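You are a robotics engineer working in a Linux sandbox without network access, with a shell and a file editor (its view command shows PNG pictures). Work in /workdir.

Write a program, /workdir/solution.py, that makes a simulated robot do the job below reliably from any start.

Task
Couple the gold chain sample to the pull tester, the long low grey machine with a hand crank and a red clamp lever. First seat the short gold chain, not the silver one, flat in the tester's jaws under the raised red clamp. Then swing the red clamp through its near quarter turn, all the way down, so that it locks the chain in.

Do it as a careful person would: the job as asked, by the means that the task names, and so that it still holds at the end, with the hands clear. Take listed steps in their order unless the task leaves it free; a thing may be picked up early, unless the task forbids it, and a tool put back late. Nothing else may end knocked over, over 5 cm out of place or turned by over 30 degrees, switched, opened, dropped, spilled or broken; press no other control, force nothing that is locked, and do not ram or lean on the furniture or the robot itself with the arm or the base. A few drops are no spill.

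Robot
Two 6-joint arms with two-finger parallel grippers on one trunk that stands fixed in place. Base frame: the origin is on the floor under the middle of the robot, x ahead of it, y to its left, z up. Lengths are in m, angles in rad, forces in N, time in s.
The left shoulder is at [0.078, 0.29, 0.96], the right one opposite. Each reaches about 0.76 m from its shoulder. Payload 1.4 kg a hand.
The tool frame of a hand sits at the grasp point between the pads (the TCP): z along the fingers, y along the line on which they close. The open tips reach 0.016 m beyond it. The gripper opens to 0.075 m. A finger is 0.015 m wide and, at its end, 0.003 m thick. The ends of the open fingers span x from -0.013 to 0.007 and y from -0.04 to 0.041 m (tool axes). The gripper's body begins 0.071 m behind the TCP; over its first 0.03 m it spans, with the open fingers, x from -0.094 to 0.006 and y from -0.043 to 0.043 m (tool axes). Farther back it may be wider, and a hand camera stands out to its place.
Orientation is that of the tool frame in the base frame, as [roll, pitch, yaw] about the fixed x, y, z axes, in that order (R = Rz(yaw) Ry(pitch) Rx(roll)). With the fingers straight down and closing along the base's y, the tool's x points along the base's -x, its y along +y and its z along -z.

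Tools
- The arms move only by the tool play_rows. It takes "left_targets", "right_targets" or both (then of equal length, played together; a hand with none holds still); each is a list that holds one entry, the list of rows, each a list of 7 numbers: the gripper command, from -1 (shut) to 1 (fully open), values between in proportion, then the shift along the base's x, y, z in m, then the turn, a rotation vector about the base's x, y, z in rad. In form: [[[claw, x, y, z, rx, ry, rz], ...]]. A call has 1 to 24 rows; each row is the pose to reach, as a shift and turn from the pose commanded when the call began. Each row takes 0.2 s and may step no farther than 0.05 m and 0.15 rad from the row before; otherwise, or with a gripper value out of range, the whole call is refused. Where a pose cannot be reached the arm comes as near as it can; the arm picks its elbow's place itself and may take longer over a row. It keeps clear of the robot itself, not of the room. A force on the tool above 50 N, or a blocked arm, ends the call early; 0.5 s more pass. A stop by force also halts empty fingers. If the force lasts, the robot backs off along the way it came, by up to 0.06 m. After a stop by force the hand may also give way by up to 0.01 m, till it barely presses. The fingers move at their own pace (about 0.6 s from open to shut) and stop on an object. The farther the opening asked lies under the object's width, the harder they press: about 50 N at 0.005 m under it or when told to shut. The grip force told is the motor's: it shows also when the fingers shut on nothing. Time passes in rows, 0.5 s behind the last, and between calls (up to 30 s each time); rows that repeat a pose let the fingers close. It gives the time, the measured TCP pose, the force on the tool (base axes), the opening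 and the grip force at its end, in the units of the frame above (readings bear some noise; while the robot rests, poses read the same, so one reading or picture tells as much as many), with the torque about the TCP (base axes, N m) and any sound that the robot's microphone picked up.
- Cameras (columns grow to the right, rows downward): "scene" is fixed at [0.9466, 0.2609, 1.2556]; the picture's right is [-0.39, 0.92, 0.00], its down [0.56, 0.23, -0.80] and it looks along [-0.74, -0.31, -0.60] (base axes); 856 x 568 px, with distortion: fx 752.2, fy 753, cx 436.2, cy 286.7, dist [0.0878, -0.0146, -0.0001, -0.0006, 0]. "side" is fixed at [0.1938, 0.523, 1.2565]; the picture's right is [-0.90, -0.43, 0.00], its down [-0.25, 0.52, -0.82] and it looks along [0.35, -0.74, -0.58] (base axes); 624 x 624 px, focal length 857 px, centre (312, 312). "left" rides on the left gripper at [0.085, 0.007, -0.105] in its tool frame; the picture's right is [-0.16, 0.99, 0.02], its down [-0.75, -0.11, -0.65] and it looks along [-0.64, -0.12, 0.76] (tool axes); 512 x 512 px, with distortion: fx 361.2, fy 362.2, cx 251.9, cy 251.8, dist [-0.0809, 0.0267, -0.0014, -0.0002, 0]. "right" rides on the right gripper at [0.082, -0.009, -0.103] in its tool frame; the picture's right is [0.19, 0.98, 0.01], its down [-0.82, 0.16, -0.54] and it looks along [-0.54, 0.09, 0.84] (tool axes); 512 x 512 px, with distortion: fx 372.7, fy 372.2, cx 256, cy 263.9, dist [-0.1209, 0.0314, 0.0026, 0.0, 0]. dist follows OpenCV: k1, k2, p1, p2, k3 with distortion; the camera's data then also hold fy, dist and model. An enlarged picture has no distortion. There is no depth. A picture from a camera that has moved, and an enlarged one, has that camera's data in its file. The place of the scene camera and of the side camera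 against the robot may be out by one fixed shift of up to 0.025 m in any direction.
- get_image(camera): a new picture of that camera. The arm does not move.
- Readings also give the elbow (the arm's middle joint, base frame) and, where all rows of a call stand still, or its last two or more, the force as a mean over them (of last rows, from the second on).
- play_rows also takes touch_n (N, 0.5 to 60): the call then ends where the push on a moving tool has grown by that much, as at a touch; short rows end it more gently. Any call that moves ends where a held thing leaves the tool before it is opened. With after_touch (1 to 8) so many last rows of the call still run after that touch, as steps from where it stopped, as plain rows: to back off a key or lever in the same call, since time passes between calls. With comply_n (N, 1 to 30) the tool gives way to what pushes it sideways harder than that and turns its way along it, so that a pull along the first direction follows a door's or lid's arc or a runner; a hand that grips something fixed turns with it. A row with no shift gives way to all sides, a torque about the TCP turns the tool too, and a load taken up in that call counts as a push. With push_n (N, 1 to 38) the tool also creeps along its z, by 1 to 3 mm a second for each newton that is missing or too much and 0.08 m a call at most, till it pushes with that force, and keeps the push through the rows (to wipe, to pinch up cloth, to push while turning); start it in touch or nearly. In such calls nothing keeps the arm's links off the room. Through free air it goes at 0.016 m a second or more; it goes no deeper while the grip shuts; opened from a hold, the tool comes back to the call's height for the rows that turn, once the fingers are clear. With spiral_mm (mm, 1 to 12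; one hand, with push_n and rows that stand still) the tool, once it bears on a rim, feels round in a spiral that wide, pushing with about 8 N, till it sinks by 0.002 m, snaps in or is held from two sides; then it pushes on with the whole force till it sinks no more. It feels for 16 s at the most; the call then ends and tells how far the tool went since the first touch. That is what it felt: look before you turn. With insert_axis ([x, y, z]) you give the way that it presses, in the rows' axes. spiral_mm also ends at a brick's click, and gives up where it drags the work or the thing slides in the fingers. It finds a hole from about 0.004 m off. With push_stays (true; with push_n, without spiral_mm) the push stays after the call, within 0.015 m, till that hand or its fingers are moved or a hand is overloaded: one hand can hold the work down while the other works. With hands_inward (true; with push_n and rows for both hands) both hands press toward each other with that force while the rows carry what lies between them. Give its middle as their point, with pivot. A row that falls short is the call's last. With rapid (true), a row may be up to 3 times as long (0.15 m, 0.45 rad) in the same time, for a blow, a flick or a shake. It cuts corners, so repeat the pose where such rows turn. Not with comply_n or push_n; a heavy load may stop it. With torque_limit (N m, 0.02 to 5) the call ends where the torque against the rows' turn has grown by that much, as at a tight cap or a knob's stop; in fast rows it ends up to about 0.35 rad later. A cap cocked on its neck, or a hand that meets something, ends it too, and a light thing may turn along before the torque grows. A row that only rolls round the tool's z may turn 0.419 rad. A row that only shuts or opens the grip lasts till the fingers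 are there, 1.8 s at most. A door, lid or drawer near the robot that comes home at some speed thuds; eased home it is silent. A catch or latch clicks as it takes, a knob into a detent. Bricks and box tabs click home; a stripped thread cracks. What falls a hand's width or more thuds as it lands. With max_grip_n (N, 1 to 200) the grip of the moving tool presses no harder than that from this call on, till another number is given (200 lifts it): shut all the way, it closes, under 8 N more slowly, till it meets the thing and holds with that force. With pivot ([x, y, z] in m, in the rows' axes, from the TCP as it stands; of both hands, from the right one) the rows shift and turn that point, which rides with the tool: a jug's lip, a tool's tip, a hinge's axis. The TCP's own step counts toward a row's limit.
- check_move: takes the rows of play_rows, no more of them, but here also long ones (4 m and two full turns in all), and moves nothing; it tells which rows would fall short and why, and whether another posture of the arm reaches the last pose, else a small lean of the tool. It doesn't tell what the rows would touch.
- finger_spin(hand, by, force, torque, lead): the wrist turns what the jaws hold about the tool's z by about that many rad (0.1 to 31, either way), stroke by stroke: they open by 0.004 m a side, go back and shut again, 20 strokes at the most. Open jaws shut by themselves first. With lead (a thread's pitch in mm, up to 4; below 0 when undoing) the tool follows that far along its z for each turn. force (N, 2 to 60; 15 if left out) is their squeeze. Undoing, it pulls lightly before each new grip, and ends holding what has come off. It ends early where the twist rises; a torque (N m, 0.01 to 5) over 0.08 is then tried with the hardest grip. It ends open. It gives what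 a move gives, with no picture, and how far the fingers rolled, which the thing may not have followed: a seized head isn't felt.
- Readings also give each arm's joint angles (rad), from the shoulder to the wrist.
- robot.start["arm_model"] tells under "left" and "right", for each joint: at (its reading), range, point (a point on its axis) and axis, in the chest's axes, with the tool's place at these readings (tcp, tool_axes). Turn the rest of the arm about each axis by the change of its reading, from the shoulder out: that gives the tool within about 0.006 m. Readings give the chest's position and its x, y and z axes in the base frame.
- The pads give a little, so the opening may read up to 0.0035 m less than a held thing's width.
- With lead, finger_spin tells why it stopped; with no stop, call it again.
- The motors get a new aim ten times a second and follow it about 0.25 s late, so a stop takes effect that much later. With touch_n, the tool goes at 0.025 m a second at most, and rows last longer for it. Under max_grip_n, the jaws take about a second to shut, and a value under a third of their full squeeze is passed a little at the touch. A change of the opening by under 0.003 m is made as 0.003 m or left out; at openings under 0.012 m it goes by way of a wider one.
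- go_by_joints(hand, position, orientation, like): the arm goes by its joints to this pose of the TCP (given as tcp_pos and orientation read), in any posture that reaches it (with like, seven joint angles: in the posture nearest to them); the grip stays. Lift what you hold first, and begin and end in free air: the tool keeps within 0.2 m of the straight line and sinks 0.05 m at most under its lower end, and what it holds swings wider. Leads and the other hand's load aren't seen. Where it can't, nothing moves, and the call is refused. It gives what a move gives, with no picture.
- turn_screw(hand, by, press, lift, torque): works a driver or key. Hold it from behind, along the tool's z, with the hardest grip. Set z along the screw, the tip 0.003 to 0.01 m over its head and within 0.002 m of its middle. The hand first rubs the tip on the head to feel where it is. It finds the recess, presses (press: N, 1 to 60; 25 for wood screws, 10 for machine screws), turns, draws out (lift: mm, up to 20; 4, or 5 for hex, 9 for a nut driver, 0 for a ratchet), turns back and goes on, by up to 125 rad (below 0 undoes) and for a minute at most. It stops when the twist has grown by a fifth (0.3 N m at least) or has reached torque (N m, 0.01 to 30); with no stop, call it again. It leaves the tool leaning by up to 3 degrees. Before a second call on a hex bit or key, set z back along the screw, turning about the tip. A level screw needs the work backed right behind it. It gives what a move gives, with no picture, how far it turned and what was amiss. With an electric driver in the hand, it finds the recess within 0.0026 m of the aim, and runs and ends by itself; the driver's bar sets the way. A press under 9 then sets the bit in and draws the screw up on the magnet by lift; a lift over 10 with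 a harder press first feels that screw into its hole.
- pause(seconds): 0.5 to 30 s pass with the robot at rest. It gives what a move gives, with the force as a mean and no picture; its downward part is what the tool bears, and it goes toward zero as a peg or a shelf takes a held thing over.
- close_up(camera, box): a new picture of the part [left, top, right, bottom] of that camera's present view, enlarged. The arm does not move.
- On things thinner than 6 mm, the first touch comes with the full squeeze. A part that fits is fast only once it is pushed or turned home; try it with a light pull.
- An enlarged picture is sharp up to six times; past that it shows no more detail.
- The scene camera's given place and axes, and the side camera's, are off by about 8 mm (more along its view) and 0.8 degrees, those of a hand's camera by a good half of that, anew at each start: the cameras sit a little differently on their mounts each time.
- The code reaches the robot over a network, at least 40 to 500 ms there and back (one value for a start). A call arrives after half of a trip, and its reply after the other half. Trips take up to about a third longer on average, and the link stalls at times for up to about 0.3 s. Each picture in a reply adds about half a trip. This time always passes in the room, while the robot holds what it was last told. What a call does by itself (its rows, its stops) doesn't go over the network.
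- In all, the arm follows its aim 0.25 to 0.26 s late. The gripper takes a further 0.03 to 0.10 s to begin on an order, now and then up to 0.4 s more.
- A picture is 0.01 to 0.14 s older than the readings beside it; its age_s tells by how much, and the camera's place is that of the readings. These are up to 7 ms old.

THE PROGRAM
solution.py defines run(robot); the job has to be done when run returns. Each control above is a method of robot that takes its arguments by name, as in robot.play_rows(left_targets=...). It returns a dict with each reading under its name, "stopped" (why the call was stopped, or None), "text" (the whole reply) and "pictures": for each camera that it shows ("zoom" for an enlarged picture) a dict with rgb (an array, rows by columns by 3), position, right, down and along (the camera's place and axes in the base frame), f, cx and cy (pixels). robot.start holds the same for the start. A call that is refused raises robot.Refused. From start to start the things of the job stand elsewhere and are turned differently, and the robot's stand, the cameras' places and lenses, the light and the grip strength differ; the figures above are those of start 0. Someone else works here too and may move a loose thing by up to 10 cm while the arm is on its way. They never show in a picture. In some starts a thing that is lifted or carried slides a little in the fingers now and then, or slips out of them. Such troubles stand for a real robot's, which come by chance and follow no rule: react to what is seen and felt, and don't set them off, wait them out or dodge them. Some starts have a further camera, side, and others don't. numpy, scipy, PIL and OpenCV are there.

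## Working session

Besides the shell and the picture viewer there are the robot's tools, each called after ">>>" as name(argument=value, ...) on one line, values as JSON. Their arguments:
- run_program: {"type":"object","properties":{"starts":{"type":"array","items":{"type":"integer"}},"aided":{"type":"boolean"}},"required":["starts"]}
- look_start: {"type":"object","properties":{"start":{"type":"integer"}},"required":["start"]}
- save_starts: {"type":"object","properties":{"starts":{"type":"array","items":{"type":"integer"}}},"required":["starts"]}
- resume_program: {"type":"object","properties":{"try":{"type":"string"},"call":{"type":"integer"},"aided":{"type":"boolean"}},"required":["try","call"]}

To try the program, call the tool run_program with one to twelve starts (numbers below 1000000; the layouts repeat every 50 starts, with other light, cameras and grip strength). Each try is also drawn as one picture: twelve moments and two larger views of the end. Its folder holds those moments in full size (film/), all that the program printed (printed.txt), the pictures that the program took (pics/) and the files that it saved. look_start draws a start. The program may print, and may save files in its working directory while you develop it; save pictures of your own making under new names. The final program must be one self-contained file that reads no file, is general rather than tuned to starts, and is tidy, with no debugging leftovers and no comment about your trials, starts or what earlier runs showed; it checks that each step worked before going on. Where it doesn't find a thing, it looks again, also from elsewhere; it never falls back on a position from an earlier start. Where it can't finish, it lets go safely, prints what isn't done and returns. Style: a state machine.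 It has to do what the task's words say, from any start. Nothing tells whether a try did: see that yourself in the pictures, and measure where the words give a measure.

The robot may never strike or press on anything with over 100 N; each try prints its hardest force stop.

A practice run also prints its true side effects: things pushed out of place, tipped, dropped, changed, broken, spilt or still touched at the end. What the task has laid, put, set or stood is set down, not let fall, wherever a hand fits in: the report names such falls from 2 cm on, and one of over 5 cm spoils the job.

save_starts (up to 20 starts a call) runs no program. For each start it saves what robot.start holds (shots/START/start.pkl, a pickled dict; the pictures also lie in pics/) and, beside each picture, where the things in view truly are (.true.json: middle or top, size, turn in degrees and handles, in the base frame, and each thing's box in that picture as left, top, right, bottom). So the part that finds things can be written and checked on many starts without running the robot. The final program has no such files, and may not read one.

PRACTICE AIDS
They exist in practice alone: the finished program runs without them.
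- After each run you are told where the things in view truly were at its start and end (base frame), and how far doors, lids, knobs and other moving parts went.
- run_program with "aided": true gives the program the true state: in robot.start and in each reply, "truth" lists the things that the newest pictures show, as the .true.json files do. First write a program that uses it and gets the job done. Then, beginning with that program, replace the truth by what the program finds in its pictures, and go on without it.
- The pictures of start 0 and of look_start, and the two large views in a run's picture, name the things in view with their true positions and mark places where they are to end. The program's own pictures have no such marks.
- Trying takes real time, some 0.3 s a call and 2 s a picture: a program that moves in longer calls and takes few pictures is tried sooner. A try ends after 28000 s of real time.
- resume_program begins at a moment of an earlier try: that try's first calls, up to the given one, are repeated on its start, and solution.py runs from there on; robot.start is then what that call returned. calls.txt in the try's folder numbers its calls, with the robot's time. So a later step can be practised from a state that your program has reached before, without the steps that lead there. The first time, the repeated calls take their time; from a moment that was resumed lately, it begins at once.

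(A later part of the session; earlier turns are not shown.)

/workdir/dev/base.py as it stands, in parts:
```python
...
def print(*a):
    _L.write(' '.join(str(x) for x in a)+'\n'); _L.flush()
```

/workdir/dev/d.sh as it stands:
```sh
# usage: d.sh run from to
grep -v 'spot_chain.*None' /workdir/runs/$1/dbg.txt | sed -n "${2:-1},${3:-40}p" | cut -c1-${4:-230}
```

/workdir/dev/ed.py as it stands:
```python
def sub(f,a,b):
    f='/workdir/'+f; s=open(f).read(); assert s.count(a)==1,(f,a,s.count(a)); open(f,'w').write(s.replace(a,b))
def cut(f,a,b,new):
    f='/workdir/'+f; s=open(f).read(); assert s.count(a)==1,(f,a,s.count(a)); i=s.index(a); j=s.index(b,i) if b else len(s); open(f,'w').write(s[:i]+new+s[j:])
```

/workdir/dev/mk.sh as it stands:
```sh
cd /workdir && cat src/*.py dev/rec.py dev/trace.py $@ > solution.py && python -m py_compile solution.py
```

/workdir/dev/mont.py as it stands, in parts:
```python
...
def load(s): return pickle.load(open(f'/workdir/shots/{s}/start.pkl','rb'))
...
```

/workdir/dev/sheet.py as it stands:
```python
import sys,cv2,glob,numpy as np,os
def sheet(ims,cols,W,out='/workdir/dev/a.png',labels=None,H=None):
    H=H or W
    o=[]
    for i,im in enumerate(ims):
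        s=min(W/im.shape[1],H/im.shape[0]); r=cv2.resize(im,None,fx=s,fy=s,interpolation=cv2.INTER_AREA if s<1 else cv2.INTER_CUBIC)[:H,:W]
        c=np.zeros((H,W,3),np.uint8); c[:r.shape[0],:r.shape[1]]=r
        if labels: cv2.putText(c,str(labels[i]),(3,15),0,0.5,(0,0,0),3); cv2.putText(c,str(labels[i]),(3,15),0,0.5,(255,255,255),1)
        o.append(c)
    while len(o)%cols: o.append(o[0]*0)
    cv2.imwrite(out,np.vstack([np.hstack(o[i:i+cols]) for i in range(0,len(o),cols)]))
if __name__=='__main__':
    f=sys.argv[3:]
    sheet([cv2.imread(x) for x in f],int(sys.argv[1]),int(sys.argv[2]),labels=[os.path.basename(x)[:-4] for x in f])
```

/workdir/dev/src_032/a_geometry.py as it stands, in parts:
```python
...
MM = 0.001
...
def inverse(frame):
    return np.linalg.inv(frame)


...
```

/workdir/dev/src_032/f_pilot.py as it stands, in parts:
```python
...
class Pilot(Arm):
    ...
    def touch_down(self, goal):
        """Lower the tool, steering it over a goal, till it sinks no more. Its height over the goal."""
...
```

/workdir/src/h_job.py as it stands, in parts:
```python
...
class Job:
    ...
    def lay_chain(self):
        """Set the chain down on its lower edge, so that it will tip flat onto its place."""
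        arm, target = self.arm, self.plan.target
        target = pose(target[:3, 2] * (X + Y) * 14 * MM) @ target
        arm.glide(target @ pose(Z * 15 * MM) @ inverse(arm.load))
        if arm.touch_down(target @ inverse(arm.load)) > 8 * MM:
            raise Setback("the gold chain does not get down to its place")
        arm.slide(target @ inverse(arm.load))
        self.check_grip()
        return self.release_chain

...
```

```bash
cd /workdir && for d in runs/036_*; do echo == $d; grep -E "plan |lay_chain|release_chain|settle|set_fingers|check_chain|XX|!!" $d/dbg.txt | cut -c1-170; done
```

```text
== runs/036_start340407
   judge_chain plan l 1.06 pitch 20 off 0 roll 0 -> 35 at (0.0 0.0 5.9 90)
   set_fingers op10.9
XX lay_chain Setback('the gold chain does not get down to its place') t50 c33 l tip[-1.7 -6.1 13.6] op10.9 chain(-2.5 -2.1 14.6 90) TRUE (2.0 -8.4 6.8 90) h12
   judge_chain plan l 1.24 pitch 25 off 0 roll 0 -> 35 at (0.0 0.0 5.9 90)
   set_fingers op10.9
lay_chain t111 c79 l tip[-5.6 -5.  11. ] op10.9 chain(-6.1 -1.7 11.8 90) TRUE (-3.2 -5.6 6.8 90) h12
   settle [ 1.3 -0.6  1.4 -0.1  0.   0.1] tip[-10.5  -6.4  30.5] TRUE (2.9 -6.3 2.8 88) h6
   set_fingers op0.0
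release_chain t121 c87 l tip[-36.8  -2.6  53.3] op21.1 chain(-6.1 -1.7 11.8 90) TRUE (2.9 -6.3 2.8 88) h6
check_chain t121 c88 l tip[-35.4  -0.4  51.8] op21.1 chain(2.8 -8.4 2.7 90) TRUE (2.9 -6.3 2.8 88) h6
   judge_chain DRAG plan r 1.24 pitch 10 off 0 roll -25 -> -25 at (0.0 0.8 10.5 90)
   set_fingers op0.0
check_chain t160 c116 r tip[-22.8  -2.1  48.6] op32.0 chain(-4.7 -4.4 2.7 90) TRUE (-5.1 -5.7 2.8 89) h6
   set_fingers op0.0
   settle [0.3 1.3 1.3 0.1 0.1 0.1] tip[52.4  1.4 99. ] TRUE (-5.1 -5.7 2.8 89) h6
== runs/036_start50024
   judge_chain plan l 1.71 pitch 40 off 0 roll 0 -> 0 at (-165.9 -12.6 -51.4 160)
   set_fingers op12.7
lay_chain t57 c40 l tip[-156.3  -15.9  -45.9] op13.0 chain(-163.5 -13.3 -46.2 160) TRUE (-162.6 -13.2 -51.8 159) h7
   settle [ 0.5  0.3 -2.5 -0.1 -0.  -0. ] tip[-155.7  -16.   -30. ] TRUE (-162.6 -13.2 -51.8 159) h7
   set_fingers op0.0
release_chain t66 c46 l tip[-158.   -13.9    9.4] op21.1 chain(-163.5 -13.3 -46.2 160) TRUE (-162.6 -13.2 -51.8 159) h7
check_chain t66 c47 l tip[-159.3  -14.2    5.3] op21.1 chain(-160.6 -15.4 -51.4 159) TRUE (-162.6 -13.2 -51.8 159) h7
   judge_chain plan r 1.51 pitch 20 off -14 roll 0 -> -45 at (0.0 0.0 7.1 90)
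   set_fingers op13.0
lay_chain t111 c77 r tip[ -7.7 -10.5   8.7] op13.0 chain(-8.6 0.7 9.6 90) TRUE (-8.2 0.5 9.2 89) h16
   settle [ 0.3  0.   1.  -0.  -0.2 -0. ] tip[-17.6 -10.6  25.5] TRUE (-0.3 1.3 3.2 95) h6
   set_fingers op0.0
release_chain t120 c84 r tip[-47.7 -12.8  45.6] op21.1 chain(-8.6 0.7 9.6 90) TRUE (-0.3 1.3 3.2 95) h6
check_chain t120 c85 r tip[-46.5 -15.4  43.9] op21.1 chain(0.3 2.9 3.4 94) TRUE (-0.3 1.3 3.2 95) h6
   set_fingers op0.0
   settle [-0.1  0.5  1.3  0.2 -0.2 -0. ] tip[ 60.2   0.5 132.8] TRUE (-0.3 1.3 3.2 95) h6
  !! play_rows 105 stopped in row 2 (right hand): the arm was blocked (hand on something outside); the commanded pose is now the measured one
XX swing_clamp Setback('the right hand was stopped') t152 c106 r tip[-17.2   3.   43.9] op0.0 chain(0.7 0.8 3.4 96) TRUE (-0.3 1.3 3.2 95) h7
== runs/036_start895931
   judge_chain plan r 0.45 pitch 10 off 0 roll 0 -> -20 at (0.0 0.0 5.2 90)
   judge_chain plan r 0.49 pitch 15 off 0 roll 0 -> -20 at (0.0 0.0 5.2 90)
   set_fingers op12.6
lay_chain t78 c46 r tip[-3.4 -2.2  3.4] op12.6 chain(-4.0 0.2 5.0 90) TRUE (-5.0 -3.4 6.3 90) h12
   settle [ 0.6  1.3 -0.   0.4 -0.1 -0.2] tip[-5.6 -0.3 21.4] TRUE (-1.0 -3.0 3.3 92) h6
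   set_fingers op0.0
release_chain t88 c52 r tip[-19.9  -2.3  50. ] op21.0 chain(-4.0 0.2 5.0 90) TRUE (-1.0 -3.0 3.3 92) h6
check_chain t88 c53 r tip[-19.1  -4.6  49.1] op21.0 chain(-1.3 -2.1 3.2 91) TRUE (-1.0 -3.0 3.3 92) h6
   set_fingers op0.0
   settle [ 1.   1.6  1.6  0.2 -0.1 -0.1] tip[ 58.6   1.6 115.3] TRUE (-1.0 -3.0 3.3 92) h6
```

```bash
cd /workdir && sh dev/d.sh 036_start340407 1 32 200; grep -E "SWING|heard" runs/036_start50024/dbg.txt runs/032_start50024/dbg.txt; python3 - <<'E'
import pickle,glob,numpy as np
np.set_printoptions(precision=1,suppress=True,linewidth=200)
L=pickle.load(open('runs/036_start50024/log.pkl','rb'))
for i in range(100,108): print(i,L[i][0],L[i][2].get('right_force'),L[i][2].get('right_tcp_pos'),L[i][2].get('right_joint angles'))
E=[]
for f in sorted(glob.glob('runs/0[23]*/states.pkl')):
    if f[5:8]<'026': continue
    try: S=pickle.load(open(f,'rb'))[-1]
    except Exception as e: continue
    for h in S['arms']:
        if S['arms'][h]['fixes']>3: E.append((f[5:-11],h,S['arms'][h]['camera_error']*1e3))
A=np.array([e[2] for e in E]); print(len(A),A.mean(0),A.std(0))
for e in sorted(E,key=lambda e:-np.linalg.norm(e[2]))[:8]: print(*e)
print([e for e in E if '340407' in e[0]])
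E
```

```text
find_tester t6 c3 l tip[-312.4  450.7  451.1] op75.1 chainNone TRUE (-184.9 251.1 -40.2 33) h6
   read_clamp True lock1 79.5
check_clamp t11 c6 l tip[-86.3  -3.7 122.7] op75.1 chainNone TRUE (-184.9 251.1 -40.2 33) h6
   spot_chain v0 lock1 (-186.6 254.7 -40.9 33)
   spot_chain v1 lock0 (-185.5 248.7 -40.9 34)
find_chain t16 c10 l tip[-187.8  236.    59.7] op75.1 chain(-185.5 248.7 -40.9 34) TRUE (-184.9 251.1 -40.2 33) h6
   judge_chain plan l 1.06 pitch 20 off 0 roll 0 -> 35 at (0.0 0.0 5.9 90)
   spot_chain v2 lock0 (-183.3 249.1 -40.9 33)
   spot_chain v3 lock0 (-183.0 249.1 -40.9 34)
reach_chain t24 c15 l tip[-184.6  247.7  -19.4] op32.3 chain(-183.0 249.1 -40.9 34) TRUE (-184.9 251.1 -40.2 33) h6
   touch_down [0.  0.6 1.7 0.2 0.7 0. ] F[-6.6  0.9 11.4] strain 12.8 TRUE (-184.9 251.1 -40.2 33) h6
   touch_down [ 0.2  0.6  1.5  0.4  0.5 -0. ] F[-4.9  0.3 13.2] strain 16.5 TRUE (-184.9 251.1 -40.2 33) h6
   set_fingers op10.9
   gauge_load v4 lock0 slid -2.1 (-187.1 249.6 -5.4 34) TRUE (-187.9 251.0 -7.2 34) h6
pick_chain t36 c25 l tip[-185.3  250.8   -6.7] op10.9 chain(-187.1 249.6 -5.4 34) TRUE (-187.9 251.0 -7.2 34) h6
   gauge_load v5 lock1 slid -4.0 (-34.0 3.3 52.9 91) TRUE (-31.4 0.3 50.8 91) h14
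carry_chain t44 c29 l tip[-33.2  -0.7  51.9] op10.9 chain(-34.0 3.3 52.9 91) TRUE (-31.4 0.3 50.8 91) h14
   touch_down [ 5.2 -2.   8.6 -0.5 -1.3  0.1] F[ 5.7 -5.3  0.4] strain 18.3 TRUE (2.0 -8.4 6.8 90) h12
XX lay_chain Setback('the gold chain does not get down to its place') t50 c33 l tip[-1.7 -6.1 13.6] op10.9 chain(-2.5 -2.1 14.6 90) TRUE (2.0 -8.4 6.8 90) h12
   touch_down [ 2.9 -0.3  0.8  0.2 -0.2  0.2] F[-3.9  0.5  6.9] strain 9.5 TRUE (-176.9 250.4 -40.2 34) h6
recover t65 c43 l tip[-191.2  241.2    2.3] op20.7 chain(-180.0 248.8 -40.0 34) TRUE (-176.9 250.4 -40.2 34) h6
   read_clamp True lock1 81.0
check_clamp t69 c46 l tip[-80.   -2.1 104. ] op75.1 chain(-180.0 248.8 -40.0 34) TRUE (-176.9 250.4 -40.2 34) h6
   spot_chain v6 lock1 (-178.0 252.2 -40.7 34)
   spot_chain v7 lock0 (-178.4 252.2 -40.7 34)
find_chain t74 c50 l tip[-184.4  235.3   59.9] op75.1 chain(-178.4 252.2 -40.7 34) TRUE (-176.9 250.4 -40.2 34) h6
   judge_chain plan l 1.24 pitch 25 off 0 roll 0 -> 35 at (0.0 0.0 5.9 90)
   spot_chain v8 lock0 (-177.6 250.4 -40.7 34)
   spot_chain v9 lock0 (-178.3 249.9 -40.7 34)
reach_chain t81 c55 l tip[-179.2  250.6  -19. ] op32.6 chain(-178.3 249.9 -40.7 34) TRUE (-176.9 250.4 -40.2 34) h6
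   touch_down [ 1.1  0.6 -0.9  0.2 -0.2  0.1] F[-3.3  0.5  8.6] strain 10.7 TRUE (-176.9 250.4 -40.2 34) h6
   touch_down [ 1.5  0.3 -1.1  0.4 -0.1  0. ] F[-3.   0.3 12.5] strain 14.4 TRUE (-176.9 250.4 -40.2 34) h6
runs/036_start50024/dbg.txt:SWING 3N:78/80(13,-3) 4N:78/80(13,-3) 5N:77/80(11,-3) 7N:77/79(11,-3) 8N:76/79(10,-2) 9N:75/78(8,-2) 11N:72/76(7,-2) 11N:69/73(7,-1) 12N:65/70(7,-1) 13N:59/65(6,0) 13N:54/60(6,1) 13N:46/53(6,2)
runs/036_start50024/dbg.txt:heard [(105, 'heard: click')]
runs/032_start50024/dbg.txt:SWING 3N:79/80(13,-4) 4N:79/80(13,-4) 5N:78/80(12,-3) 7N:77/79(11,-3) 8N:77/79(10,-3) 9N:75/78(8,-2) 11N:74/77(7,-2) 12N:71/74(7,-2) 13N:68/72(6,-1) 13N:64/68(5,-1) 14N:59/64(5,0) 14N:52/59(4,1) 14N:45/52(5,2) 13N:-1/0(11,-8)*
runs/032_start50024/dbg.txt:heard [(98, 'heard: click')]
100 play_rows [1.7, -0.6, 8.8] [0.747, -0.0984, 0.972] [0.4, 1.065, 0.0, 0.941, -0.328, 2.084, -0.002]
101 play_rows [7.9, 1.6, 10.0] [0.741, -0.0974, 0.9711] [0.407, 1.042, 0.0, 0.967, -0.304, 2.094, 0.003]
102 play_rows [-5.5, -4.3, 9.9] [0.7333, -0.0963, 0.9681] [0.412, 1.014, 0.0, 0.995, -0.264, 2.1, 0.021]
103 play_rows [5.4, 1.4, 11.4] [0.7255, -0.0952, 0.9657] [0.417, 0.99, 0.0, 1.011, -0.202, 2.1, 0.042]
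104 play_rows [-0.2, -0.2, 11.7] [0.7153, -0.094, 0.9615] [0.424, 0.96, 0.0, 1.044, -0.159, 2.105, 0.059]
105 play_rows [-0.1, -0.8, -1.8] [0.6898, -0.0932, 0.9066] [0.438, 0.967, 0.0, 1.108, -0.042, 2.091, 0.084]
106 play_rows [-1.5, -0.4, -1.7] [0.6895, -0.0932, 0.9061] [0.438, 0.967, 0.0, 1.108, -0.04, 2.091, 0.084]
107 play_rows [-0.5, -0.3, -1.7] [0.6893, -0.0932, 0.9056] [0.436, 0.967, 0.0, 1.108, -0.037, 2.087, 0.082]
74 [ 0.9 -0.2 -0. ] [4.2 3.  5.2]
028_start3 right [  3.9  -4.  -13.2]
027_start39 left [  8.3  -2.  -10. ]
028_start18 right [-4.   0.4 12.3]
028_start39 left [ 8.  -1.6 -9.4]
032_start3022 left [  6.4   1.5 -10.5]
031_start102 left [-6.  -2.3  9.8]
029_start66 left [-8.8 -2.4  7.2]
031_start71 left [10.7  4.4 -1.4]
[('036_start340407', 'left', array([ 5.4,  2. , -3.7])), ('036_start340407', 'right', array([ 1.1, -3.6, -0.5]))]
```

```bash
cd /workdir && python3 - <<'E'
import sys,pickle; sys.path.insert(0,'dev')
from ed import *
sub('src/h_job.py','if arm.touch_down(target @ inverse(arm.load)) > 8 * MM:','if arm.touch_down(target @ inverse(arm.load)) > 12 * MM:')
S=[s for s in pickle.load(open('runs/036_start895931/states.pkl','rb')) if s['next']=='release_chain'][0]
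open('dev/e11.py','w').write(f"RESUME=('036_start895931',{S['call']},'release_chain')\n")
print(S['call'])
E
sh dev/mk.sh dev/e11.py
```

```text
45
```

>>> resume_program(try="034_start895931", call=39, aided=true)

```text
start 895931: the program ran to its end; ended at 160 s after 72 calls; force stops 0; side effects: none; picture: runs/037_start895931/film.png
truly, at the start (base frame, m): chain test length middle [0.459, -0.158, 0.793], turned 103.0 degrees; pull tester jaws top [0.59, -0.067, 0.842], turned -96.0 degrees; pull tester clamp middle [0.622, -0.071, 0.918], turned to 80.0 degrees (shut 0.0, open 80.0); chain test length middle [0.491, 0.194, 0.793], turned -96.0 degrees; pull tester crank middle [0.571, -0.289, 0.854], turned to 0.0 degrees (shut 0.0, open 360.0); green pass tub middle [0.435, -0.508, 0.815], turned -88.0 degrees; magnifying glass middle [0.646, 0.38, 0.799], turned -75.0 degrees; pull tester power switch middle [0.612, 0.02, 0.897], turned to -0.0 degrees (shut 0.0, open 24.0); bead hank middle [0.795, -0.429, 0.834], turned -11.0 degrees; open parts bin middle [0.803, -0.43, 0.828], turned -99.0 degrees; red reject tub middle [0.411, -0.734, 0.815], turned -98.0 degrees; bead hank middle [0.838, -0.282, 0.834], turned -4.0 degrees; bead hank middle [0.816, -0.433, 0.807], turned -8.0 degrees
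truly, at the end (base frame, m): chain test length middle [0.592, -0.073, 0.845], turned 84.0 degrees; pull tester jaws top [0.59, -0.067, 0.842], turned -96.0 degrees; pull tester clamp middle [0.57, -0.065, 0.863], turned to 0.2 degrees (shut 0.0, open 80.0); green pass tub middle [0.435, -0.508, 0.815], turned -88.0 degrees; pull tester crank middle [0.571, -0.289, 0.854], turned to 0.0 degrees (shut 0.0, open 360.0); chain test length middle [0.491, 0.194, 0.793], turned -96.0 degrees
truly, parts that move: pull tester clamp turns from 0 (shut) to 80 (open) degrees: 80 at the start, 0.1 to 80 on the way, 0.2 at the end; pull tester crank turns from 0 (shut) to 360 (open) degrees: 0 at the start, 0 to 0 on the way, 0 at the end; pull tester power switch turns from 0 (shut) to 24 (open) degrees: -0 at the start, -0 to -0 on the way, -0 at the end
Setback in shove_chain: the right hand was stopped.
Done: the gold chain lies in the jaws and the red clamp is down on it.
```

```bash
cd /workdir && sh dev/d.sh 037_start895931 1 40 200
```

```text
find_tester t63 c1 r tip[-2.  -0.9  3.3] op12.7 chain(-2.5 1.6 4.8 88) TRUE (-3.0 -3.2 6.3 90) h12
   settle [ 0.8  0.5  1.2  0.3 -0.2 -0. ] tip[-4.  -0.4 22.7] TRUE (-9.1 -1.9 23.3 91) h15
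   set_fingers op12.7
release_chain t71 c7 r tip[-3.7 -0.2 22.4] op12.7 chain(-4.3 2.3 23.8 88) TRUE (-4.2 -1.3 21.3 91) h14
   touch_down [ 0.3  2.   5.1 -0.1 -0.6  0.3] F[5.7 5.2 4.4] strain 13.3 TRUE (-4.2 -1.3 8.3 93) h17
   slide [ 3.   0.4  3.5 -2.6 -1.1 -1.1] F[-11.3  -7.2  -0.1] strain [ 3.1  1.2 11.9] TRUE (0.4 -6.9 7.3 91) h14
lay_chain t79 c14 r tip[-0.8 -2.8  7.1] op12.7 chain(-1.4 -0.3 8.6 89) TRUE (0.4 -6.9 7.3 91) h14
   settle [ 0.3 -1.1 -1.5 -0.1  0.3 -0.2] tip[-6.7 -3.9 22.8] TRUE (1.4 -6.8 3.3 90) h6
   set_fingers op0.0
release_chain t90 c22 r tip[-17.7  -0.1  67.5] op21.0 chain(-1.4 -0.3 8.6 89) TRUE (1.4 -6.8 3.3 90) h6
   spot_chain v0 lock1 (1.0 -5.5 3.2 90)
check_chain t90 c23 r tip[-16.5  -2.5  66.9] op21.0 chain(1.0 -5.5 3.2 90) TRUE (1.4 -6.8 3.3 90) h6
   judge_chain DRAG plan r 1.19 pitch 5 off 0 roll -25 -> -25 at (0.0 2.3 12.0 90)
   set_fingers op0.0
   spot_chain v1 lock1 (1.0 -5.8 3.2 90)
reach_chain t96 c27 r tip[-7.5  0.3 34.9] op0.0 chain(1.0 -5.8 3.2 90) TRUE (1.4 -6.8 3.3 90) h6
   touch_down [ 1.4  0.8 -3.8  0.3 -0.8  0.1] F[ 0.6 -0.1  1.4] strain 9.4 TRUE (2.3 -5.7 3.3 90) h6
   slide [ 0.9  0.1 -3.3  0.2  0.1 -0.1] F[-5.3 -3.8 -0.1] strain [5.2 2.3 9.9] TRUE (2.3 -5.7 3.3 90) h6
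  !! play_rows 36 ["right hand out of reach, approached as far as the arm can: row 1 (row 1: the arm can't take that pose from this posture; short by 0.009 m and 0.017 rad)"]
XX shove_chain Setback('the right hand was stopped') t108 c37 r tip[ 2.6  3.5 37.2] op0.0 chain(1.0 -5.8 3.2 90) TRUE (2.3 -5.7 3.3 90) h6
recover t112 c40 r tip[-21.7   0.3  60.9] op21.0 chain(1.0 -5.8 3.2 90) TRUE (2.3 -5.7 3.3 90) h6
   read_clamp True lock1 81.0
check_clamp t119 c44 r tip[-90.6 -22.8 112.2] op75.0 chain(1.0 -5.8 3.2 90) TRUE (2.3 -5.7 3.3 90) h6
   spot_chain v2 lock1 (2.1 -4.8 3.2 90)
   spot_chain v3 lock1 (2.5 -4.5 3.2 89)
find_chain t124 c48 r tip[-55.3 -22.8  86.5] op75.0 chain(2.5 -4.5 3.2 89) TRUE (2.3 -5.7 3.3 90) h6
   read_clamp True lock1 79.5
   spot_chain v4 lock1 (2.1 -4.8 3.2 90)
check_clamp t126 c50 r tip[-84.3 -19.  113.8] op75.0 chain(2.1 -4.8 3.2 90) TRUE (2.3 -5.7 3.3 90) h6
   set_fingers op0.0
   read_clamp True lock1 79.5
   settle [-0.4  0.3  2.4  0.3 -0.3 -0.1] tip[ 57.3   0.4 116.2] TRUE (2.3 -5.7 3.3 90) h6
reach_handle t136 c55 r tip[ 57.3   0.4 116.2] op0.0 chain(2.1 -4.8 3.2 90) TRUE (2.3 -5.7 3.3 90) h6
swing_clamp t153 c69 r tip[-37.4  -1.8  53.6] op0.0 chain(2.1 -4.8 3.2 90) TRUE (2.3 -5.7 3.3 90) h7
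   swing_clamp [35. 55.]
   read_clamp True lock1 0.0
check_clamp t156 c72 r tip[-86.6 -19.  110.8] op74.9 chain(2.1 -4.8 3.2 90) TRUE (2.3 -5.7 3.3 90) h7
finish t160 c73 r tip[-241.8 -370.3  266.1] op74.9 chain(2.1 -4.8 3.2 90) TRUE (2.3 -5.7 3.3 90) h7
SWING 3N:76/80(13,3) 4N:75/80(13,3) 5N:75/80(12,3) 6N:74/79(11,3) 8N:73/78(10,4) 9N:71/77(10,4) 10N:67/73(9,5) 10N:61/67(9,5) 10N:53/58(10,7) 10N:25/22(14,3) 4N:14/10(14,3) 3N:12/8(15,2) 4N:6/0(14,8)*
heard [(67, 'heard: click')]
```

```bash
cd /workdir && cat src/*.py > solution.py && python3 -m py_compile solution.py && grep -c -i "truth\|pickle\|dbg" solution.py; cp solution.py dev/final_038.py; md5sum solution.py; diff dev/final_034.py solution.py
```

```text
0
0e773f360d6624480d5897b9558e5391  solution.py
974a975
> EMPTY_GRIP = 3 * MM            # shut fingers that read less hold nothing
1266c1267
<         """Set the chain down on its lower edge, so that it tips flat onto its place, and let go."""
---
>         """Set the chain down on its lower edge, so that it will tip flat onto its place."""
1270c1271
<         if arm.touch_down(target @ inverse(arm.load)) > 8 * MM:
---
>         if arm.touch_down(target @ inverse(arm.load)) > 12 * MM:
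1274c1275,1288
<         arm.load = None
---
>         return self.release_chain
> 
>     def release_chain(self):
>         """Let go, and shut the fingers just above the chain to feel whether it clings to a pad."""
>         arm = self.arm
>         load, arm.load = arm.load, None
>         arm.set_fingers(RELEASE_OPENING)
>         low, high = pose(np.outer((18 * MM, HOVER + 10 * MM), self.plan.target[:3, 2])) @ arm.tool
>         arm.glide(low)
>         arm.settle(low)
>         arm.set_fingers(0)
>         if arm.opening > EMPTY_GRIP:
>             arm.load = load
>             return self.lay_chain
1276c1290
<         arm.glide(pose(target[:3, 2] * (HOVER + 10 * MM)) @ arm.tool)
---
>         arm.glide(high)
1428c1442
<         if arm.load is not None and arm.opening > 3 * MM:
---
>         if arm.load is not None and arm.opening > EMPTY_GRIP:
```

>>> run_program(starts=[310001,420006,530008,640010,750013,860015,970017,180021,290028,301029,412030,523032], aided=false)

```text
start 310001: the program ran to its end; ended at 134 s after 77 calls; force stops 0; side effects: none; picture: runs/038_start310001/film.png
truly, at the start (base frame, m): chain test length middle [0.41, 0.115, 0.811], turned 154.0 degrees; pull tester jaws top [0.586, -0.045, 0.86], turned -90.0 degrees; pull tester clamp middle [0.617, -0.045, 0.935], turned to 80.0 degrees (shut 0.0, open 80.0); chain test length middle [0.461, 0.265, 0.811], turned -90.0 degrees; pull tester crank middle [0.59, -0.266, 0.872], turned to 0.0 degrees (shut 0.0, open 360.0); magnifying glass middle [0.602, 0.441, 0.817], turned -43.0 degrees; green pass tub middle [0.54, -0.542, 0.837], turned -46.0 degrees; pull tester power switch middle [0.598, 0.043, 0.915], turned to -0.0 degrees (shut 0.0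, open 24.0); velvet cloth middle [0.801, 0.173, 0.808], its own corners [[0.699, 0.294, 0.811], [0.707, 0.05, 0.808], [0.895, 0.054, 0.809], [0.886, 0.298, 0.808]], 100% lying open; nickel tester power switch middle [0.532, 0.713, 0.904], turned to -0.0 degrees (shut 0.0, open 24.0); bead hank middle [0.828, -0.411, 0.857], turned -14.0 degrees
truly, at the end (base frame, m): chain test length middle [0.588, -0.043, 0.863], turned 87.0 degrees; pull tester jaws top [0.586, -0.045, 0.86], turned -90.0 degrees; pull tester clamp middle [0.566, -0.046, 0.881], turned to 0.2 degrees (shut 0.0, open 80.0); chain test length middle [0.461, 0.265, 0.811], turned -90.0 degrees; pull tester crank middle [0.59, -0.266, 0.872], turned to 0.0 degrees (shut 0.0, open 360.0); green pass tub middle [0.54, -0.542, 0.837], turned -46.0 degrees
truly, parts that move: pull tester clamp turns from 0 (shut) to 80 (open) degrees: 80 at the start, 0.2 to 80 on the way, 0.2 at the end; pull tester crank turns from 0 (shut) to 360 (open) degrees: 0 at the start, 0 to 0 on the way, 0 at the end; pull tester power switch turns from 0 (shut) to 24 (open) degrees: -0 at the start, -0 to -0 on the way, -0 at the end; nickel tester power switch turns from 0 (shut) to 24 (open) degrees: -0 at the start, -0 to -0 on the way, -0 at the end
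Done: the gold chain lies in the jaws and the red clamp is down on it.

start 420006: the program ran to its end; ended at 112 s after 76 calls; force stops 0; side effects: none; picture: runs/038_start420006/film.png
truly, at the start (base frame, m): chain test length middle [0.402, -0.179, 0.716], turned 160.0 degrees; pull tester jaws top [0.537, -0.127, 0.759], turned -96.0 degrees; pull tester clamp middle [0.565, -0.131, 0.827], turned to 80.0 degrees (shut 0.0, open 80.0); pull tester crank middle [0.518, -0.325, 0.77], turned to 0.0 degrees (shut 0.0, open 360.0); pull tester power switch middle [0.558, -0.05, 0.808], turned to -0.0 degrees (shut 0.0, open 24.0); chain test length middle [0.445, 0.165, 0.716], turned -96.0 degrees; green pass tub middle [0.435, -0.512, 0.736], turned -125.0 degrees
truly, at the end (base frame, m): chain test length middle [0.535, -0.128, 0.762], turned -94.0 degrees; pull tester jaws top [0.537, -0.127, 0.759], turned -96.0 degrees; pull tester clamp middle [0.519, -0.125, 0.778], turned to 0.3 degrees (shut 0.0, open 80.0); pull tester crank middle [0.518, -0.325, 0.77], turned to 0.0 degrees (shut 0.0, open 360.0); nickel tester power switch middle [0.571, 0.488, 0.801], turned to -0.0 degrees (shut 0.0, open 24.0); green pass tub middle [0.435, -0.512, 0.736], turned -125.0 degrees; nickel tester test button middle [0.581, 0.533, 0.804], slid to -0.0 (shut 0.0, open 0.004)
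truly, parts that move: pull tester clamp turns from 0 (shut) to 80 (open) degrees: 80 at the start, 0.2 to 80 on the way, 0.3 at the end; pull tester crank turns from 0 (shut) to 360 (open) degrees: 0 at the start, 0 to 0 on the way, 0 at the end; pull tester power switch turns from 0 (shut) to 24 (open) degrees: -0 at the start, -0 to -0 on the way, -0 at the end; nickel tester power switch turns from 0 (shut) to 24 (open) degrees: -0 at the start, -0 to -0 on the way, -0 at the end; nickel tester test button slides from 0 (shut) to 4 (open) mm: -0 at the start, -0 to -0 on the way, -0 at the end
Done: the gold chain lies in the jaws and the red clamp is down on it.

start 530008: the program ran to its end; ended at 121 s after 70 calls; force stops 0; side effects: none; picture: runs/038_start530008/film.png
truly, at the start (base frame, m): chain test length middle [0.358, -0.025, 0.67], turned 69.0 degrees; pull tester jaws top [0.53, -0.019, 0.713], turned -89.0 degrees; pull tester clamp middle [0.561, -0.019, 0.786], turned to 80.0 degrees (shut 0.0, open 80.0); pull tester power switch middle [0.542, 0.068, 0.762], turned to -0.0 degrees (shut 0.0, open 24.0); pull tester crank middle [0.537, -0.239, 0.722], turned to 0.0 degrees (shut 0.0, open 360.0); chain test length middle [0.401, 0.357, 0.67], turned -89.0 degrees
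truly, at the end (base frame, m): chain test length middle [0.532, -0.021, 0.716], turned 91.0 degrees; pull tester jaws top [0.53, -0.019, 0.713], turned -89.0 degrees; pull tester clamp middle [0.51, -0.02, 0.732], turned to 0.2 degrees (shut 0.0, open 80.0)
truly, parts that move: pull tester clamp turns from 0 (shut) to 80 (open) degrees: 80 at the start, 0.2 to 80 on the way, 0.2 at the end; pull tester power switch turns from 0 (shut) to 24 (open) degrees: -0 at the start, -0 to -0 on the way, -0 at the end; pull tester crank turns from 0 (shut) to 360 (open) degrees: 0 at the start, 0 to 0 on the way, 0 at the end
Done: the gold chain lies in the jaws and the red clamp is down on it.

start 640010: the program ran to its end; ended at 116 s after 84 calls; force stops 0; side effects: none; picture: runs/038_start640010/film.png
truly, at the start (base frame, m): chain test length middle [0.363, -0.011, 0.718], turned 67.0 degrees; pull tester jaws top [0.545, -0.134, 0.764], turned -95.0 degrees; pull tester clamp middle [0.575, -0.136, 0.836], turned to 80.0 degrees (shut 0.0, open 80.0); pull tester crank middle [0.53, -0.341, 0.776], turned to 0.0 degrees (shut 0.0, open 360.0); chain test length middle [0.45, 0.2, 0.718], turned -95.0 degrees; pull tester power switch middle [0.564, -0.052, 0.817], turned to -0.0 degrees (shut 0.0, open 24.0); green pass tub middle [0.418, -0.517, 0.739], turned -121.0 degrees
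truly, at the end (base frame, m): chain test length middle [0.542, -0.135, 0.768], turned 86.0 degrees; pull tester jaws top [0.545, -0.134, 0.764], turned -95.0 degrees; pull tester clamp middle [0.526, -0.132, 0.785], turned to 0.4 degrees (shut 0.0, open 80.0); pull tester crank middle [0.53, -0.341, 0.776], turned to 0.0 degrees (shut 0.0, open 360.0); green pass tub middle [0.418, -0.517, 0.739], turned -121.0 degrees; nickel tester power switch middle [0.562, 0.549, 0.806], turned to -0.0 degrees (shut 0.0, open 24.0)
truly, parts that move: pull tester clamp turns from 0 (shut) to 80 (open) degrees: 80 at the start, 0.3 to 80 on the way, 0.4 at the end; pull tester crank turns from 0 (shut) to 360 (open) degrees: 0 at the start, 0 to 0 on the way, 0 at the end; pull tester power switch turns from 0 (shut) to 24 (open) degrees: -0 at the start, -0 to -0 on the way, -0 at the end; nickel tester power switch turns from 0 (shut) to 24 (open) degrees: -0 at the start, -0 to -0 on the way, -0 at the end
Done: the gold chain lies in the jaws and the red clamp is down on it.

start 750013: the program ran to its end; ended at 109 s after 75 calls; force stops 0; side effects: none; picture: runs/038_start750013/film.png
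truly, at the start (base frame, m): chain test length middle [0.381, 0.021, 0.729], turned 174.0 degrees; pull tester jaws top [0.587, 0.029, 0.774], turned -85.0 degrees; pull tester clamp middle [0.619, 0.032, 0.849], turned to 80.0 degrees (shut 0.0, open 80.0); pull tester power switch middle [0.592, 0.12, 0.825], turned to -0.0 degrees (shut 0.0, open 24.0); chain test length middle [0.429, 0.322, 0.729], turned -85.0 degrees; pull tester crank middle [0.611, -0.194, 0.783], turned to 0.0 degrees (shut 0.0, open 360.0); green pass tub middle [0.522, -0.412, 0.75], turned -91.0 degrees
truly, at the end (base frame, m): chain test length middle [0.587, 0.029, 0.777], turned 94.0 degrees; pull tester jaws top [0.587, 0.029, 0.774], turned -85.0 degrees; pull tester clamp middle [0.567, 0.027, 0.793], turned to 0.1 degrees (shut 0.0, open 80.0); chain test length middle [0.429, 0.322, 0.729], turned -85.0 degrees
truly, parts that move: pull tester clamp turns from 0 (shut) to 80 (open) degrees: 80 at the start, 0 to 80 on the way, 0.1 at the end; pull tester power switch turns from 0 (shut) to 24 (open) degrees: -0 at the start, -0 to -0 on the way, -0 at the end; pull tester crank turns from 0 (shut) to 360 (open) degrees: 0 at the start, 0 to 0 on the way, 0 at the end
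Done: the gold chain lies in the jaws and the red clamp is down on it.

start 860015: the program ran to its end; ended at 147 s after 71 calls; force stops 0; side effects: none; picture: runs/038_start860015/film.png
truly, at the start (base frame, m): chain test length middle [0.408, -0.015, 0.722], turned 139.0 degrees; pull tester jaws top [0.615, -0.045, 0.766], turned -85.0 degrees; pull tester clamp middle [0.647, -0.042, 0.841], turned to 80.0 degrees (shut 0.0, open 80.0); chain test length middle [0.455, 0.195, 0.722], turned -85.0 degrees; pull tester power switch middle [0.62, 0.046, 0.817], turned to -0.0 degrees (shut 0.0, open 24.0); pull tester crank middle [0.639, -0.269, 0.776], turned to 0.0 degrees (shut 0.0, open 360.0)
truly, at the end (base frame, m): chain test length middle [0.618, -0.043, 0.769], turned -87.0 degrees; pull tester jaws top [0.615, -0.045, 0.766], turned -85.0 degrees; pull tester clamp middle [0.595, -0.047, 0.785], turned to 0.0 degrees (shut 0.0, open 80.0)
truly, parts that move: pull tester clamp turns from 0 (shut) to 80 (open) degrees: 80 at the start, 0 to 80 on the way, 0 at the end; pull tester power switch turns from 0 (shut) to 24 (open) degrees: -0 at the start, -0 to -0 on the way, -0 at the end; pull tester crank turns from 0 (shut) to 360 (open) degrees: 0 at the start, 0 to 0 on the way, 0 at the end
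Done: the gold chain lies in the jaws and the red clamp is down on it.

start 970017: the program ran to its end; ended at 119 s after 80 calls; force stops 0; side effects: none; picture: runs/038_start970017/film.png
truly, at the start (base frame, m): chain test length middle [0.434, -0.088, 0.722], turned 95.0 degrees; pull tester jaws top [0.63, -0.064, 0.767], turned -93.0 degrees; pull tester clamp middle [0.662, -0.066, 0.843], turned to 80.0 degrees (shut 0.0, open 80.0); chain test length middle [0.501, 0.236, 0.722], turned -93.0 degrees; pull tester power switch middle [0.648, 0.026, 0.818], turned to -0.0 degrees (shut 0.0, open 24.0); pull tester crank middle [0.621, -0.292, 0.776], turned to 0.0 degrees (shut 0.0, open 360.0)
truly, at the end (base frame, m): chain test length middle [0.626, -0.065, 0.77], turned 88.0 degrees; pull tester jaws top [0.63, -0.064, 0.767], turned -93.0 degrees; pull tester clamp middle [0.609, -0.063, 0.786], turned to 0.2 degrees (shut 0.0, open 80.0)
truly, parts that move: pull tester clamp turns from 0 (shut) to 80 (open) degrees: 80 at the start, 0.2 to 80 on the way, 0.2 at the end; pull tester power switch turns from 0 (shut) to 24 (open) degrees: -0 at the start, -0 to -0 on the way, -0 at the end; pull tester crank turns from 0 (shut) to 360 (open) degrees: 0 at the start, 0 to 0 on the way, 0 at the end
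Done: the gold chain lies in the jaws and the red clamp is down on it.

start 180021: the program ran to its end; ended at 143 s after 83 calls; force stops 0; side effects: none; picture: runs/038_start180021/film.png
truly, at the start (base frame, m): chain test length middle [0.501, 0.126, 0.64], turned 95.0 degrees; pull tester jaws top [0.572, -0.01, 0.681], turned -88.0 degrees; pull tester clamp middle [0.602, -0.009, 0.75], turned to 80.0 degrees (shut 0.0, open 80.0); pull tester crank middle [0.583, -0.217, 0.689], turned to 0.0 degrees (shut 0.0, open 360.0); pull tester power switch middle [0.581, 0.074, 0.727], turned to -0.0 degrees (shut 0.0, open 24.0); green pass tub middle [0.508, -0.409, 0.658], turned -37.0 degrees; chain test length middle [0.421, 0.453, 0.64], turned -88.0 degrees
truly, at the end (base frame, m): chain test length middle [0.572, -0.01, 0.683], turned 90.0 degrees; pull tester jaws top [0.572, -0.01, 0.681], turned -88.0 degrees; pull tester clamp middle [0.553, -0.01, 0.698], turned to 0.3 degrees (shut 0.0, open 80.0)
truly, parts that move: pull tester clamp turns from 0 (shut) to 80 (open) degrees: 80 at the start, 0.3 to 80 on the way, 0.3 at the end; pull tester crank turns from 0 (shut) to 360 (open) degrees: 0 at the start, 0 to 0 on the way, 0 at the end; pull tester power switch turns from 0 (shut) to 24 (open) degrees: -0 at the start, -0 to -0 on the way, -0 at the end
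Done: the gold chain lies in the jaws and the red clamp is down on it.

start 290028: the program ran to its end; ended at 127 s after 75 calls; force stops 0; side effects: none; picture: runs/038_start290028/film.png
truly, at the start (base frame, m): chain test length middle [0.414, -0.024, 0.725], turned 148.0 degrees; pull tester jaws top [0.587, -0.107, 0.769], turned -92.0 degrees; pull tester clamp middle [0.619, -0.107, 0.844], turned to 80.0 degrees (shut 0.0, open 80.0); chain test length middle [0.462, 0.258, 0.725], turned -92.0 degrees; pull tester power switch middle [0.603, -0.017, 0.819], turned to -0.0 degrees (shut 0.0, open 24.0); pull tester crank middle [0.584, -0.331, 0.778], turned to 0.0 degrees (shut 0.0, open 360.0)
truly, at the end (base frame, m): chain test length middle [0.588, -0.107, 0.772], turned 90.0 degrees; pull tester jaws top [0.587, -0.107, 0.769], turned -92.0 degrees; pull tester clamp middle [0.567, -0.106, 0.788], turned to 0.0 degrees (shut 0.0, open 80.0)
truly, parts that move: pull tester clamp turns from 0 (shut) to 80 (open) degrees: 80 at the start, -0 to 80 on the way, 0 at the end; pull tester power switch turns from 0 (shut) to 24 (open) degrees: -0 at the start, -0 to -0 on the way, -0 at the end; pull tester crank turns from 0 (shut) to 360 (open) degrees: 0 at the start, 0 to 0 on the way, 0 at the end
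Done: the gold chain lies in the jaws and the red clamp is down on it.

start 301029: the program ran to its end; ended at 107 s after 77 calls; force stops 0; side effects: none; picture: runs/038_start301029/film.png
truly, at the start (base frame, m): chain test length middle [0.448, -0.011, 0.636], turned -66.0 degrees; pull tester jaws top [0.56, -0.118, 0.677], turned -96.0 degrees; pull tester clamp middle [0.589, -0.121, 0.745], turned to 80.0 degrees (shut 0.0, open 80.0); pull tester crank middle [0.54, -0.321, 0.686], turned to 0.0 degrees (shut 0.0, open 360.0); green pass tub middle [0.472, -0.52, 0.654], turned -148.0 degrees; pull tester power switch middle [0.582, -0.038, 0.723], turned to -0.0 degrees (shut 0.0, open 24.0); chain test length middle [0.477, 0.201, 0.636], turned -96.0 degrees; bead hank middle [0.747, -0.477, 0.67], turned -51.0 degrees; bead hank middle [0.782, -0.299, 0.67], turned 17.0 degrees
truly, at the end (base frame, m): chain test length middle [0.559, -0.117, 0.68], turned -97.0 degrees; pull tester jaws top [0.56, -0.118, 0.677], turned -96.0 degrees; pull tester clamp middle [0.542, -0.115, 0.695], turned to 0.6 degrees (shut 0.0, open 80.0)
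truly, parts that move: pull tester clamp turns from 0 (shut) to 80 (open) degrees: 80 at the start, 0.5 to 80 on the way, 0.6 at the end; pull tester crank turns from 0 (shut) to 360 (open) degrees: 0 at the start, 0 to 0 on the way, 0 at the end; pull tester power switch turns from 0 (shut) to 24 (open) degrees: -0 at the start, -0 to -0 on the way, -0 at the end
Done: the gold chain lies in the jaws and the red clamp is down on it.

start 412030: the program ran to its end; ended at 142 s after 79 calls; force stops 0; side effects: none; picture: runs/038_start412030/film.png
truly, at the start (base frame, m): chain test length middle [0.289, 0.179, 0.785], turned -18.0 degrees; pull tester jaws top [0.47, -0.196, 0.832], turned -94.0 degrees; pull tester clamp middle [0.502, -0.198, 0.909], turned to 80.0 degrees (shut 0.0, open 80.0); chain test length middle [0.382, 0.407, 0.785], turned -94.0 degrees; magnifying glass middle [0.56, 0.284, 0.791], turned -71.0 degrees; nickel tester power switch middle [0.482, 0.533, 0.881], turned to -0.0 degrees (shut 0.0, open 24.0); pull tester power switch middle [0.49, -0.108, 0.886], turned to -0.0 degrees (shut 0.0, open 24.0); nickel tester test button middle [0.491, 0.585, 0.885], slid to -0.0 (shut 0.0, open 0.004); green pass tub middle [0.374, -0.666, 0.806], turned -52.0 degrees; nickel tester middle [0.622, 0.638, 0.85], turned -94.0 degrees; nickel tester lid middle [0.665, 0.635, 0.972], turned to -0.0 degrees (shut 0.0, open 85.0); bead hank middle [0.729, -0.406, 0.825], turned -2.0 degrees; bead hank middle [0.746, -0.255, 0.825], turned -14.0 degrees
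truly, at the end (base frame, m): chain test length middle [0.471, -0.197, 0.836], turned -94.0 degrees; pull tester jaws top [0.47, -0.196, 0.832], turned -94.0 degrees; pull tester clamp middle [0.45, -0.194, 0.853], turned to 0.2 degrees (shut 0.0, open 80.0); pull tester crank middle [0.456, -0.42, 0.843], turned to 0.0 degrees (shut 0.0, open 360.0); nickel tester power switch middle [0.482, 0.533, 0.881], turned to -0.0 degrees (shut 0.0, open 24.0); chain test length middle [0.382, 0.407, 0.785], turned -94.0 degrees; nickel tester test button middle [0.491, 0.585, 0.885], slid to -0.0 (shut 0.0, open 0.004); green pass tub middle [0.374, -0.666, 0.806], turned -52.0 degrees; pull tester power switch middle [0.49, -0.108, 0.886], turned to -0.0 degrees (shut 0.0, open 24.0)
truly, parts that move: pull tester clamp turns from 0 (shut) to 80 (open) degrees: 80 at the start, 0.1 to 80 on the way, 0.2 at the end; nickel tester power switch turns from 0 (shut) to 24 (open) degrees: -0 at the start, -0 to -0 on the way, -0 at the end; pull tester power switch turns from 0 (shut) to 24 (open) degrees: -0 at the start, -0 to -0 on the way, -0 at the end; nickel tester test button slides from 0 (shut) to 4 (open) mm: -0 at the start, -0 to -0 on the way, -0 at the end; nickel tester lid turns from 0 (shut) to 85 (open) degrees: -0 at the start, -0 to -0 on the way, -0 at the end; pull tester crank turns from 0 (shut) to 360 (open) degrees: 0 at the start, 0 to 0 on the way, 0 at the end
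Done: the gold chain lies in the jaws and the red clamp is down on it.

start 523032: the program ran to its end; ended at 136 s after 85 calls; force stops 0; side effects: none; picture: runs/038_start523032/film.png
truly, at the start (base frame, m): chain test length middle [0.487, 0.307, 0.753], turned 13.0 degrees; pull tester jaws top [0.604, -0.058, 0.799], turned -92.0 degrees; pull tester clamp middle [0.635, -0.059, 0.874], turned to 80.0 degrees (shut 0.0, open 80.0); chain test length middle [0.493, 0.612, 0.753], turned -92.0 degrees; pull tester crank middle [0.598, -0.278, 0.81], turned to 0.0 degrees (shut 0.0, open 360.0); pull tester power switch middle [0.62, 0.03, 0.852], turned to -0.0 degrees (shut 0.0, open 24.0); green pass tub middle [0.463, -0.483, 0.775], turned -86.0 degrees
truly, at the end (base frame, m): chain test length middle [0.606, -0.057, 0.802], turned -94.0 degrees; pull tester jaws top [0.604, -0.058, 0.799], turned -92.0 degrees; pull tester clamp middle [0.583, -0.057, 0.819], turned to 0.0 degrees (shut 0.0, open 80.0); green pass tub middle [0.463, -0.483, 0.775], turned -86.0 degrees; pull tester crank middle [0.598, -0.278, 0.81], turned to 0.0 degrees (shut 0.0, open 360.0)
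truly, parts that move: pull tester clamp turns from 0 (shut) to 80 (open) degrees: 80 at the start, -0 to 80 on the way, 0 at the end; pull tester crank turns from 0 (shut) to 360 (open) degrees: 0 at the start, 0 to 0 on the way, 0 at the end; pull tester power switch turns from 0 (shut) to 24 (open) degrees: -0 at the start, -0 to -0 on the way, -0 at the end
Done: the gold chain lies in the jaws and the red clamp is down on it.
```

```bash
cd /workdir && python3 - <<'E'
import sys,glob,cv2
sys.path.insert(0,'dev')
from sheet import sheet
ims=[];labels=[]
for d in sorted(glob.glob('runs/038_start*')):
    f=[x for x in sorted(glob.glob(d+'/pics/*.png')) if '/000_' not in x]
    print(d,len(f),[x.split('/')[-1][:5] for x in f])
    for k in (-6,-5,-4,-3,-1):
        ims.append(cv2.imread(f[k])[10:330,96:416][::-1,::-1].copy()); labels.append(d.split('start')[1] if k==-6 else '')
sheet(ims,10,195,labels=labels)
E
md5sum solution.py runs/038_start523032/solution.py
```

```text
runs/038_start180021 15 ['005_l', '008_l', '010_l', '014_l', '036_l', '040_l', '043_l', '054_l', '057_l', '074_l', '078_l', '082_r', '084_r', '088_r', '102_r']
runs/038_start290028 13 ['005_l', '008_l', '010_l', '014_r', '016_r', '022_r', '024_r', '036_r', '040_r', '060_r', '064_r', '068_r', '094_r']
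runs/038_start301029 13 ['005_l', '008_l', '010_l', '014_r', '016_r', '020_r', '023_r', '034_r', '037_r', '061_r', '065_r', '069_r', '093_r']
runs/038_start310001 13 ['007_l', '010_l', '012_l', '016_l', '018_l', '031_l', '035_l', '055_l', '059_l', '064_r', '067_r', '071_r', '096_r']
runs/038_start412030 13 ['006_r', '011_l', '015_r', '019_l', '022_l', '029_r', '031_r', '041_r', '045_r', '066_r', '070_r', '074_r', '098_r']
runs/038_start420006 12 ['006_l', '008_l', '012_r', '015_r', '018_r', '021_r', '033_r', '037_r', '061_r', '065_r', '069_r', '093_r']
runs/038_start523032 16 ['006_l', '009_l', '012_l', '015_l', '019_l', '022_l', '025_l', '028_l', '040_l', '044_l', '064_l', '068_l', '073_r', '076_r', '079_r', '104_r']
runs/038_start530008 14 ['005_l', '008_l', '010_l', '014_r', '017_r', '021_r', '023_r', '026_r', '038_r', '042_r', '064_r', '068_r', '072_r', '087_r']
runs/038_start640010 13 ['005_l', '008_l', '010_l', '014_r', '016_r', '020_r', '023_r', '034_r', '038_r', '070_r', '074_r', '078_r', '102_r']
runs/038_start750013 13 ['006_l', '009_l', '011_l', '015_l', '017_l', '028_l', '032_l', '052_l', '056_l', '061_r', '064_r', '067_r', '091_r']
runs/038_start860015 12 ['005_r', '009_l', '012_l', '016_r', '022_r', '024_r', '036_r', '042_r', '066_r', '070_r', '074_r', '091_r']
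runs/038_start970017 13 ['005_l', '008_l', '010_l', '014_r', '017_r', '021_r', '023_r', '034_r', '038_r', '068_r', '072_r', '076_r', '098_r']
0e773f360d6624480d5897b9558e5391  solution.py
0e773f360d6624480d5897b9558e5391  runs/038_start523032/solution.py
```

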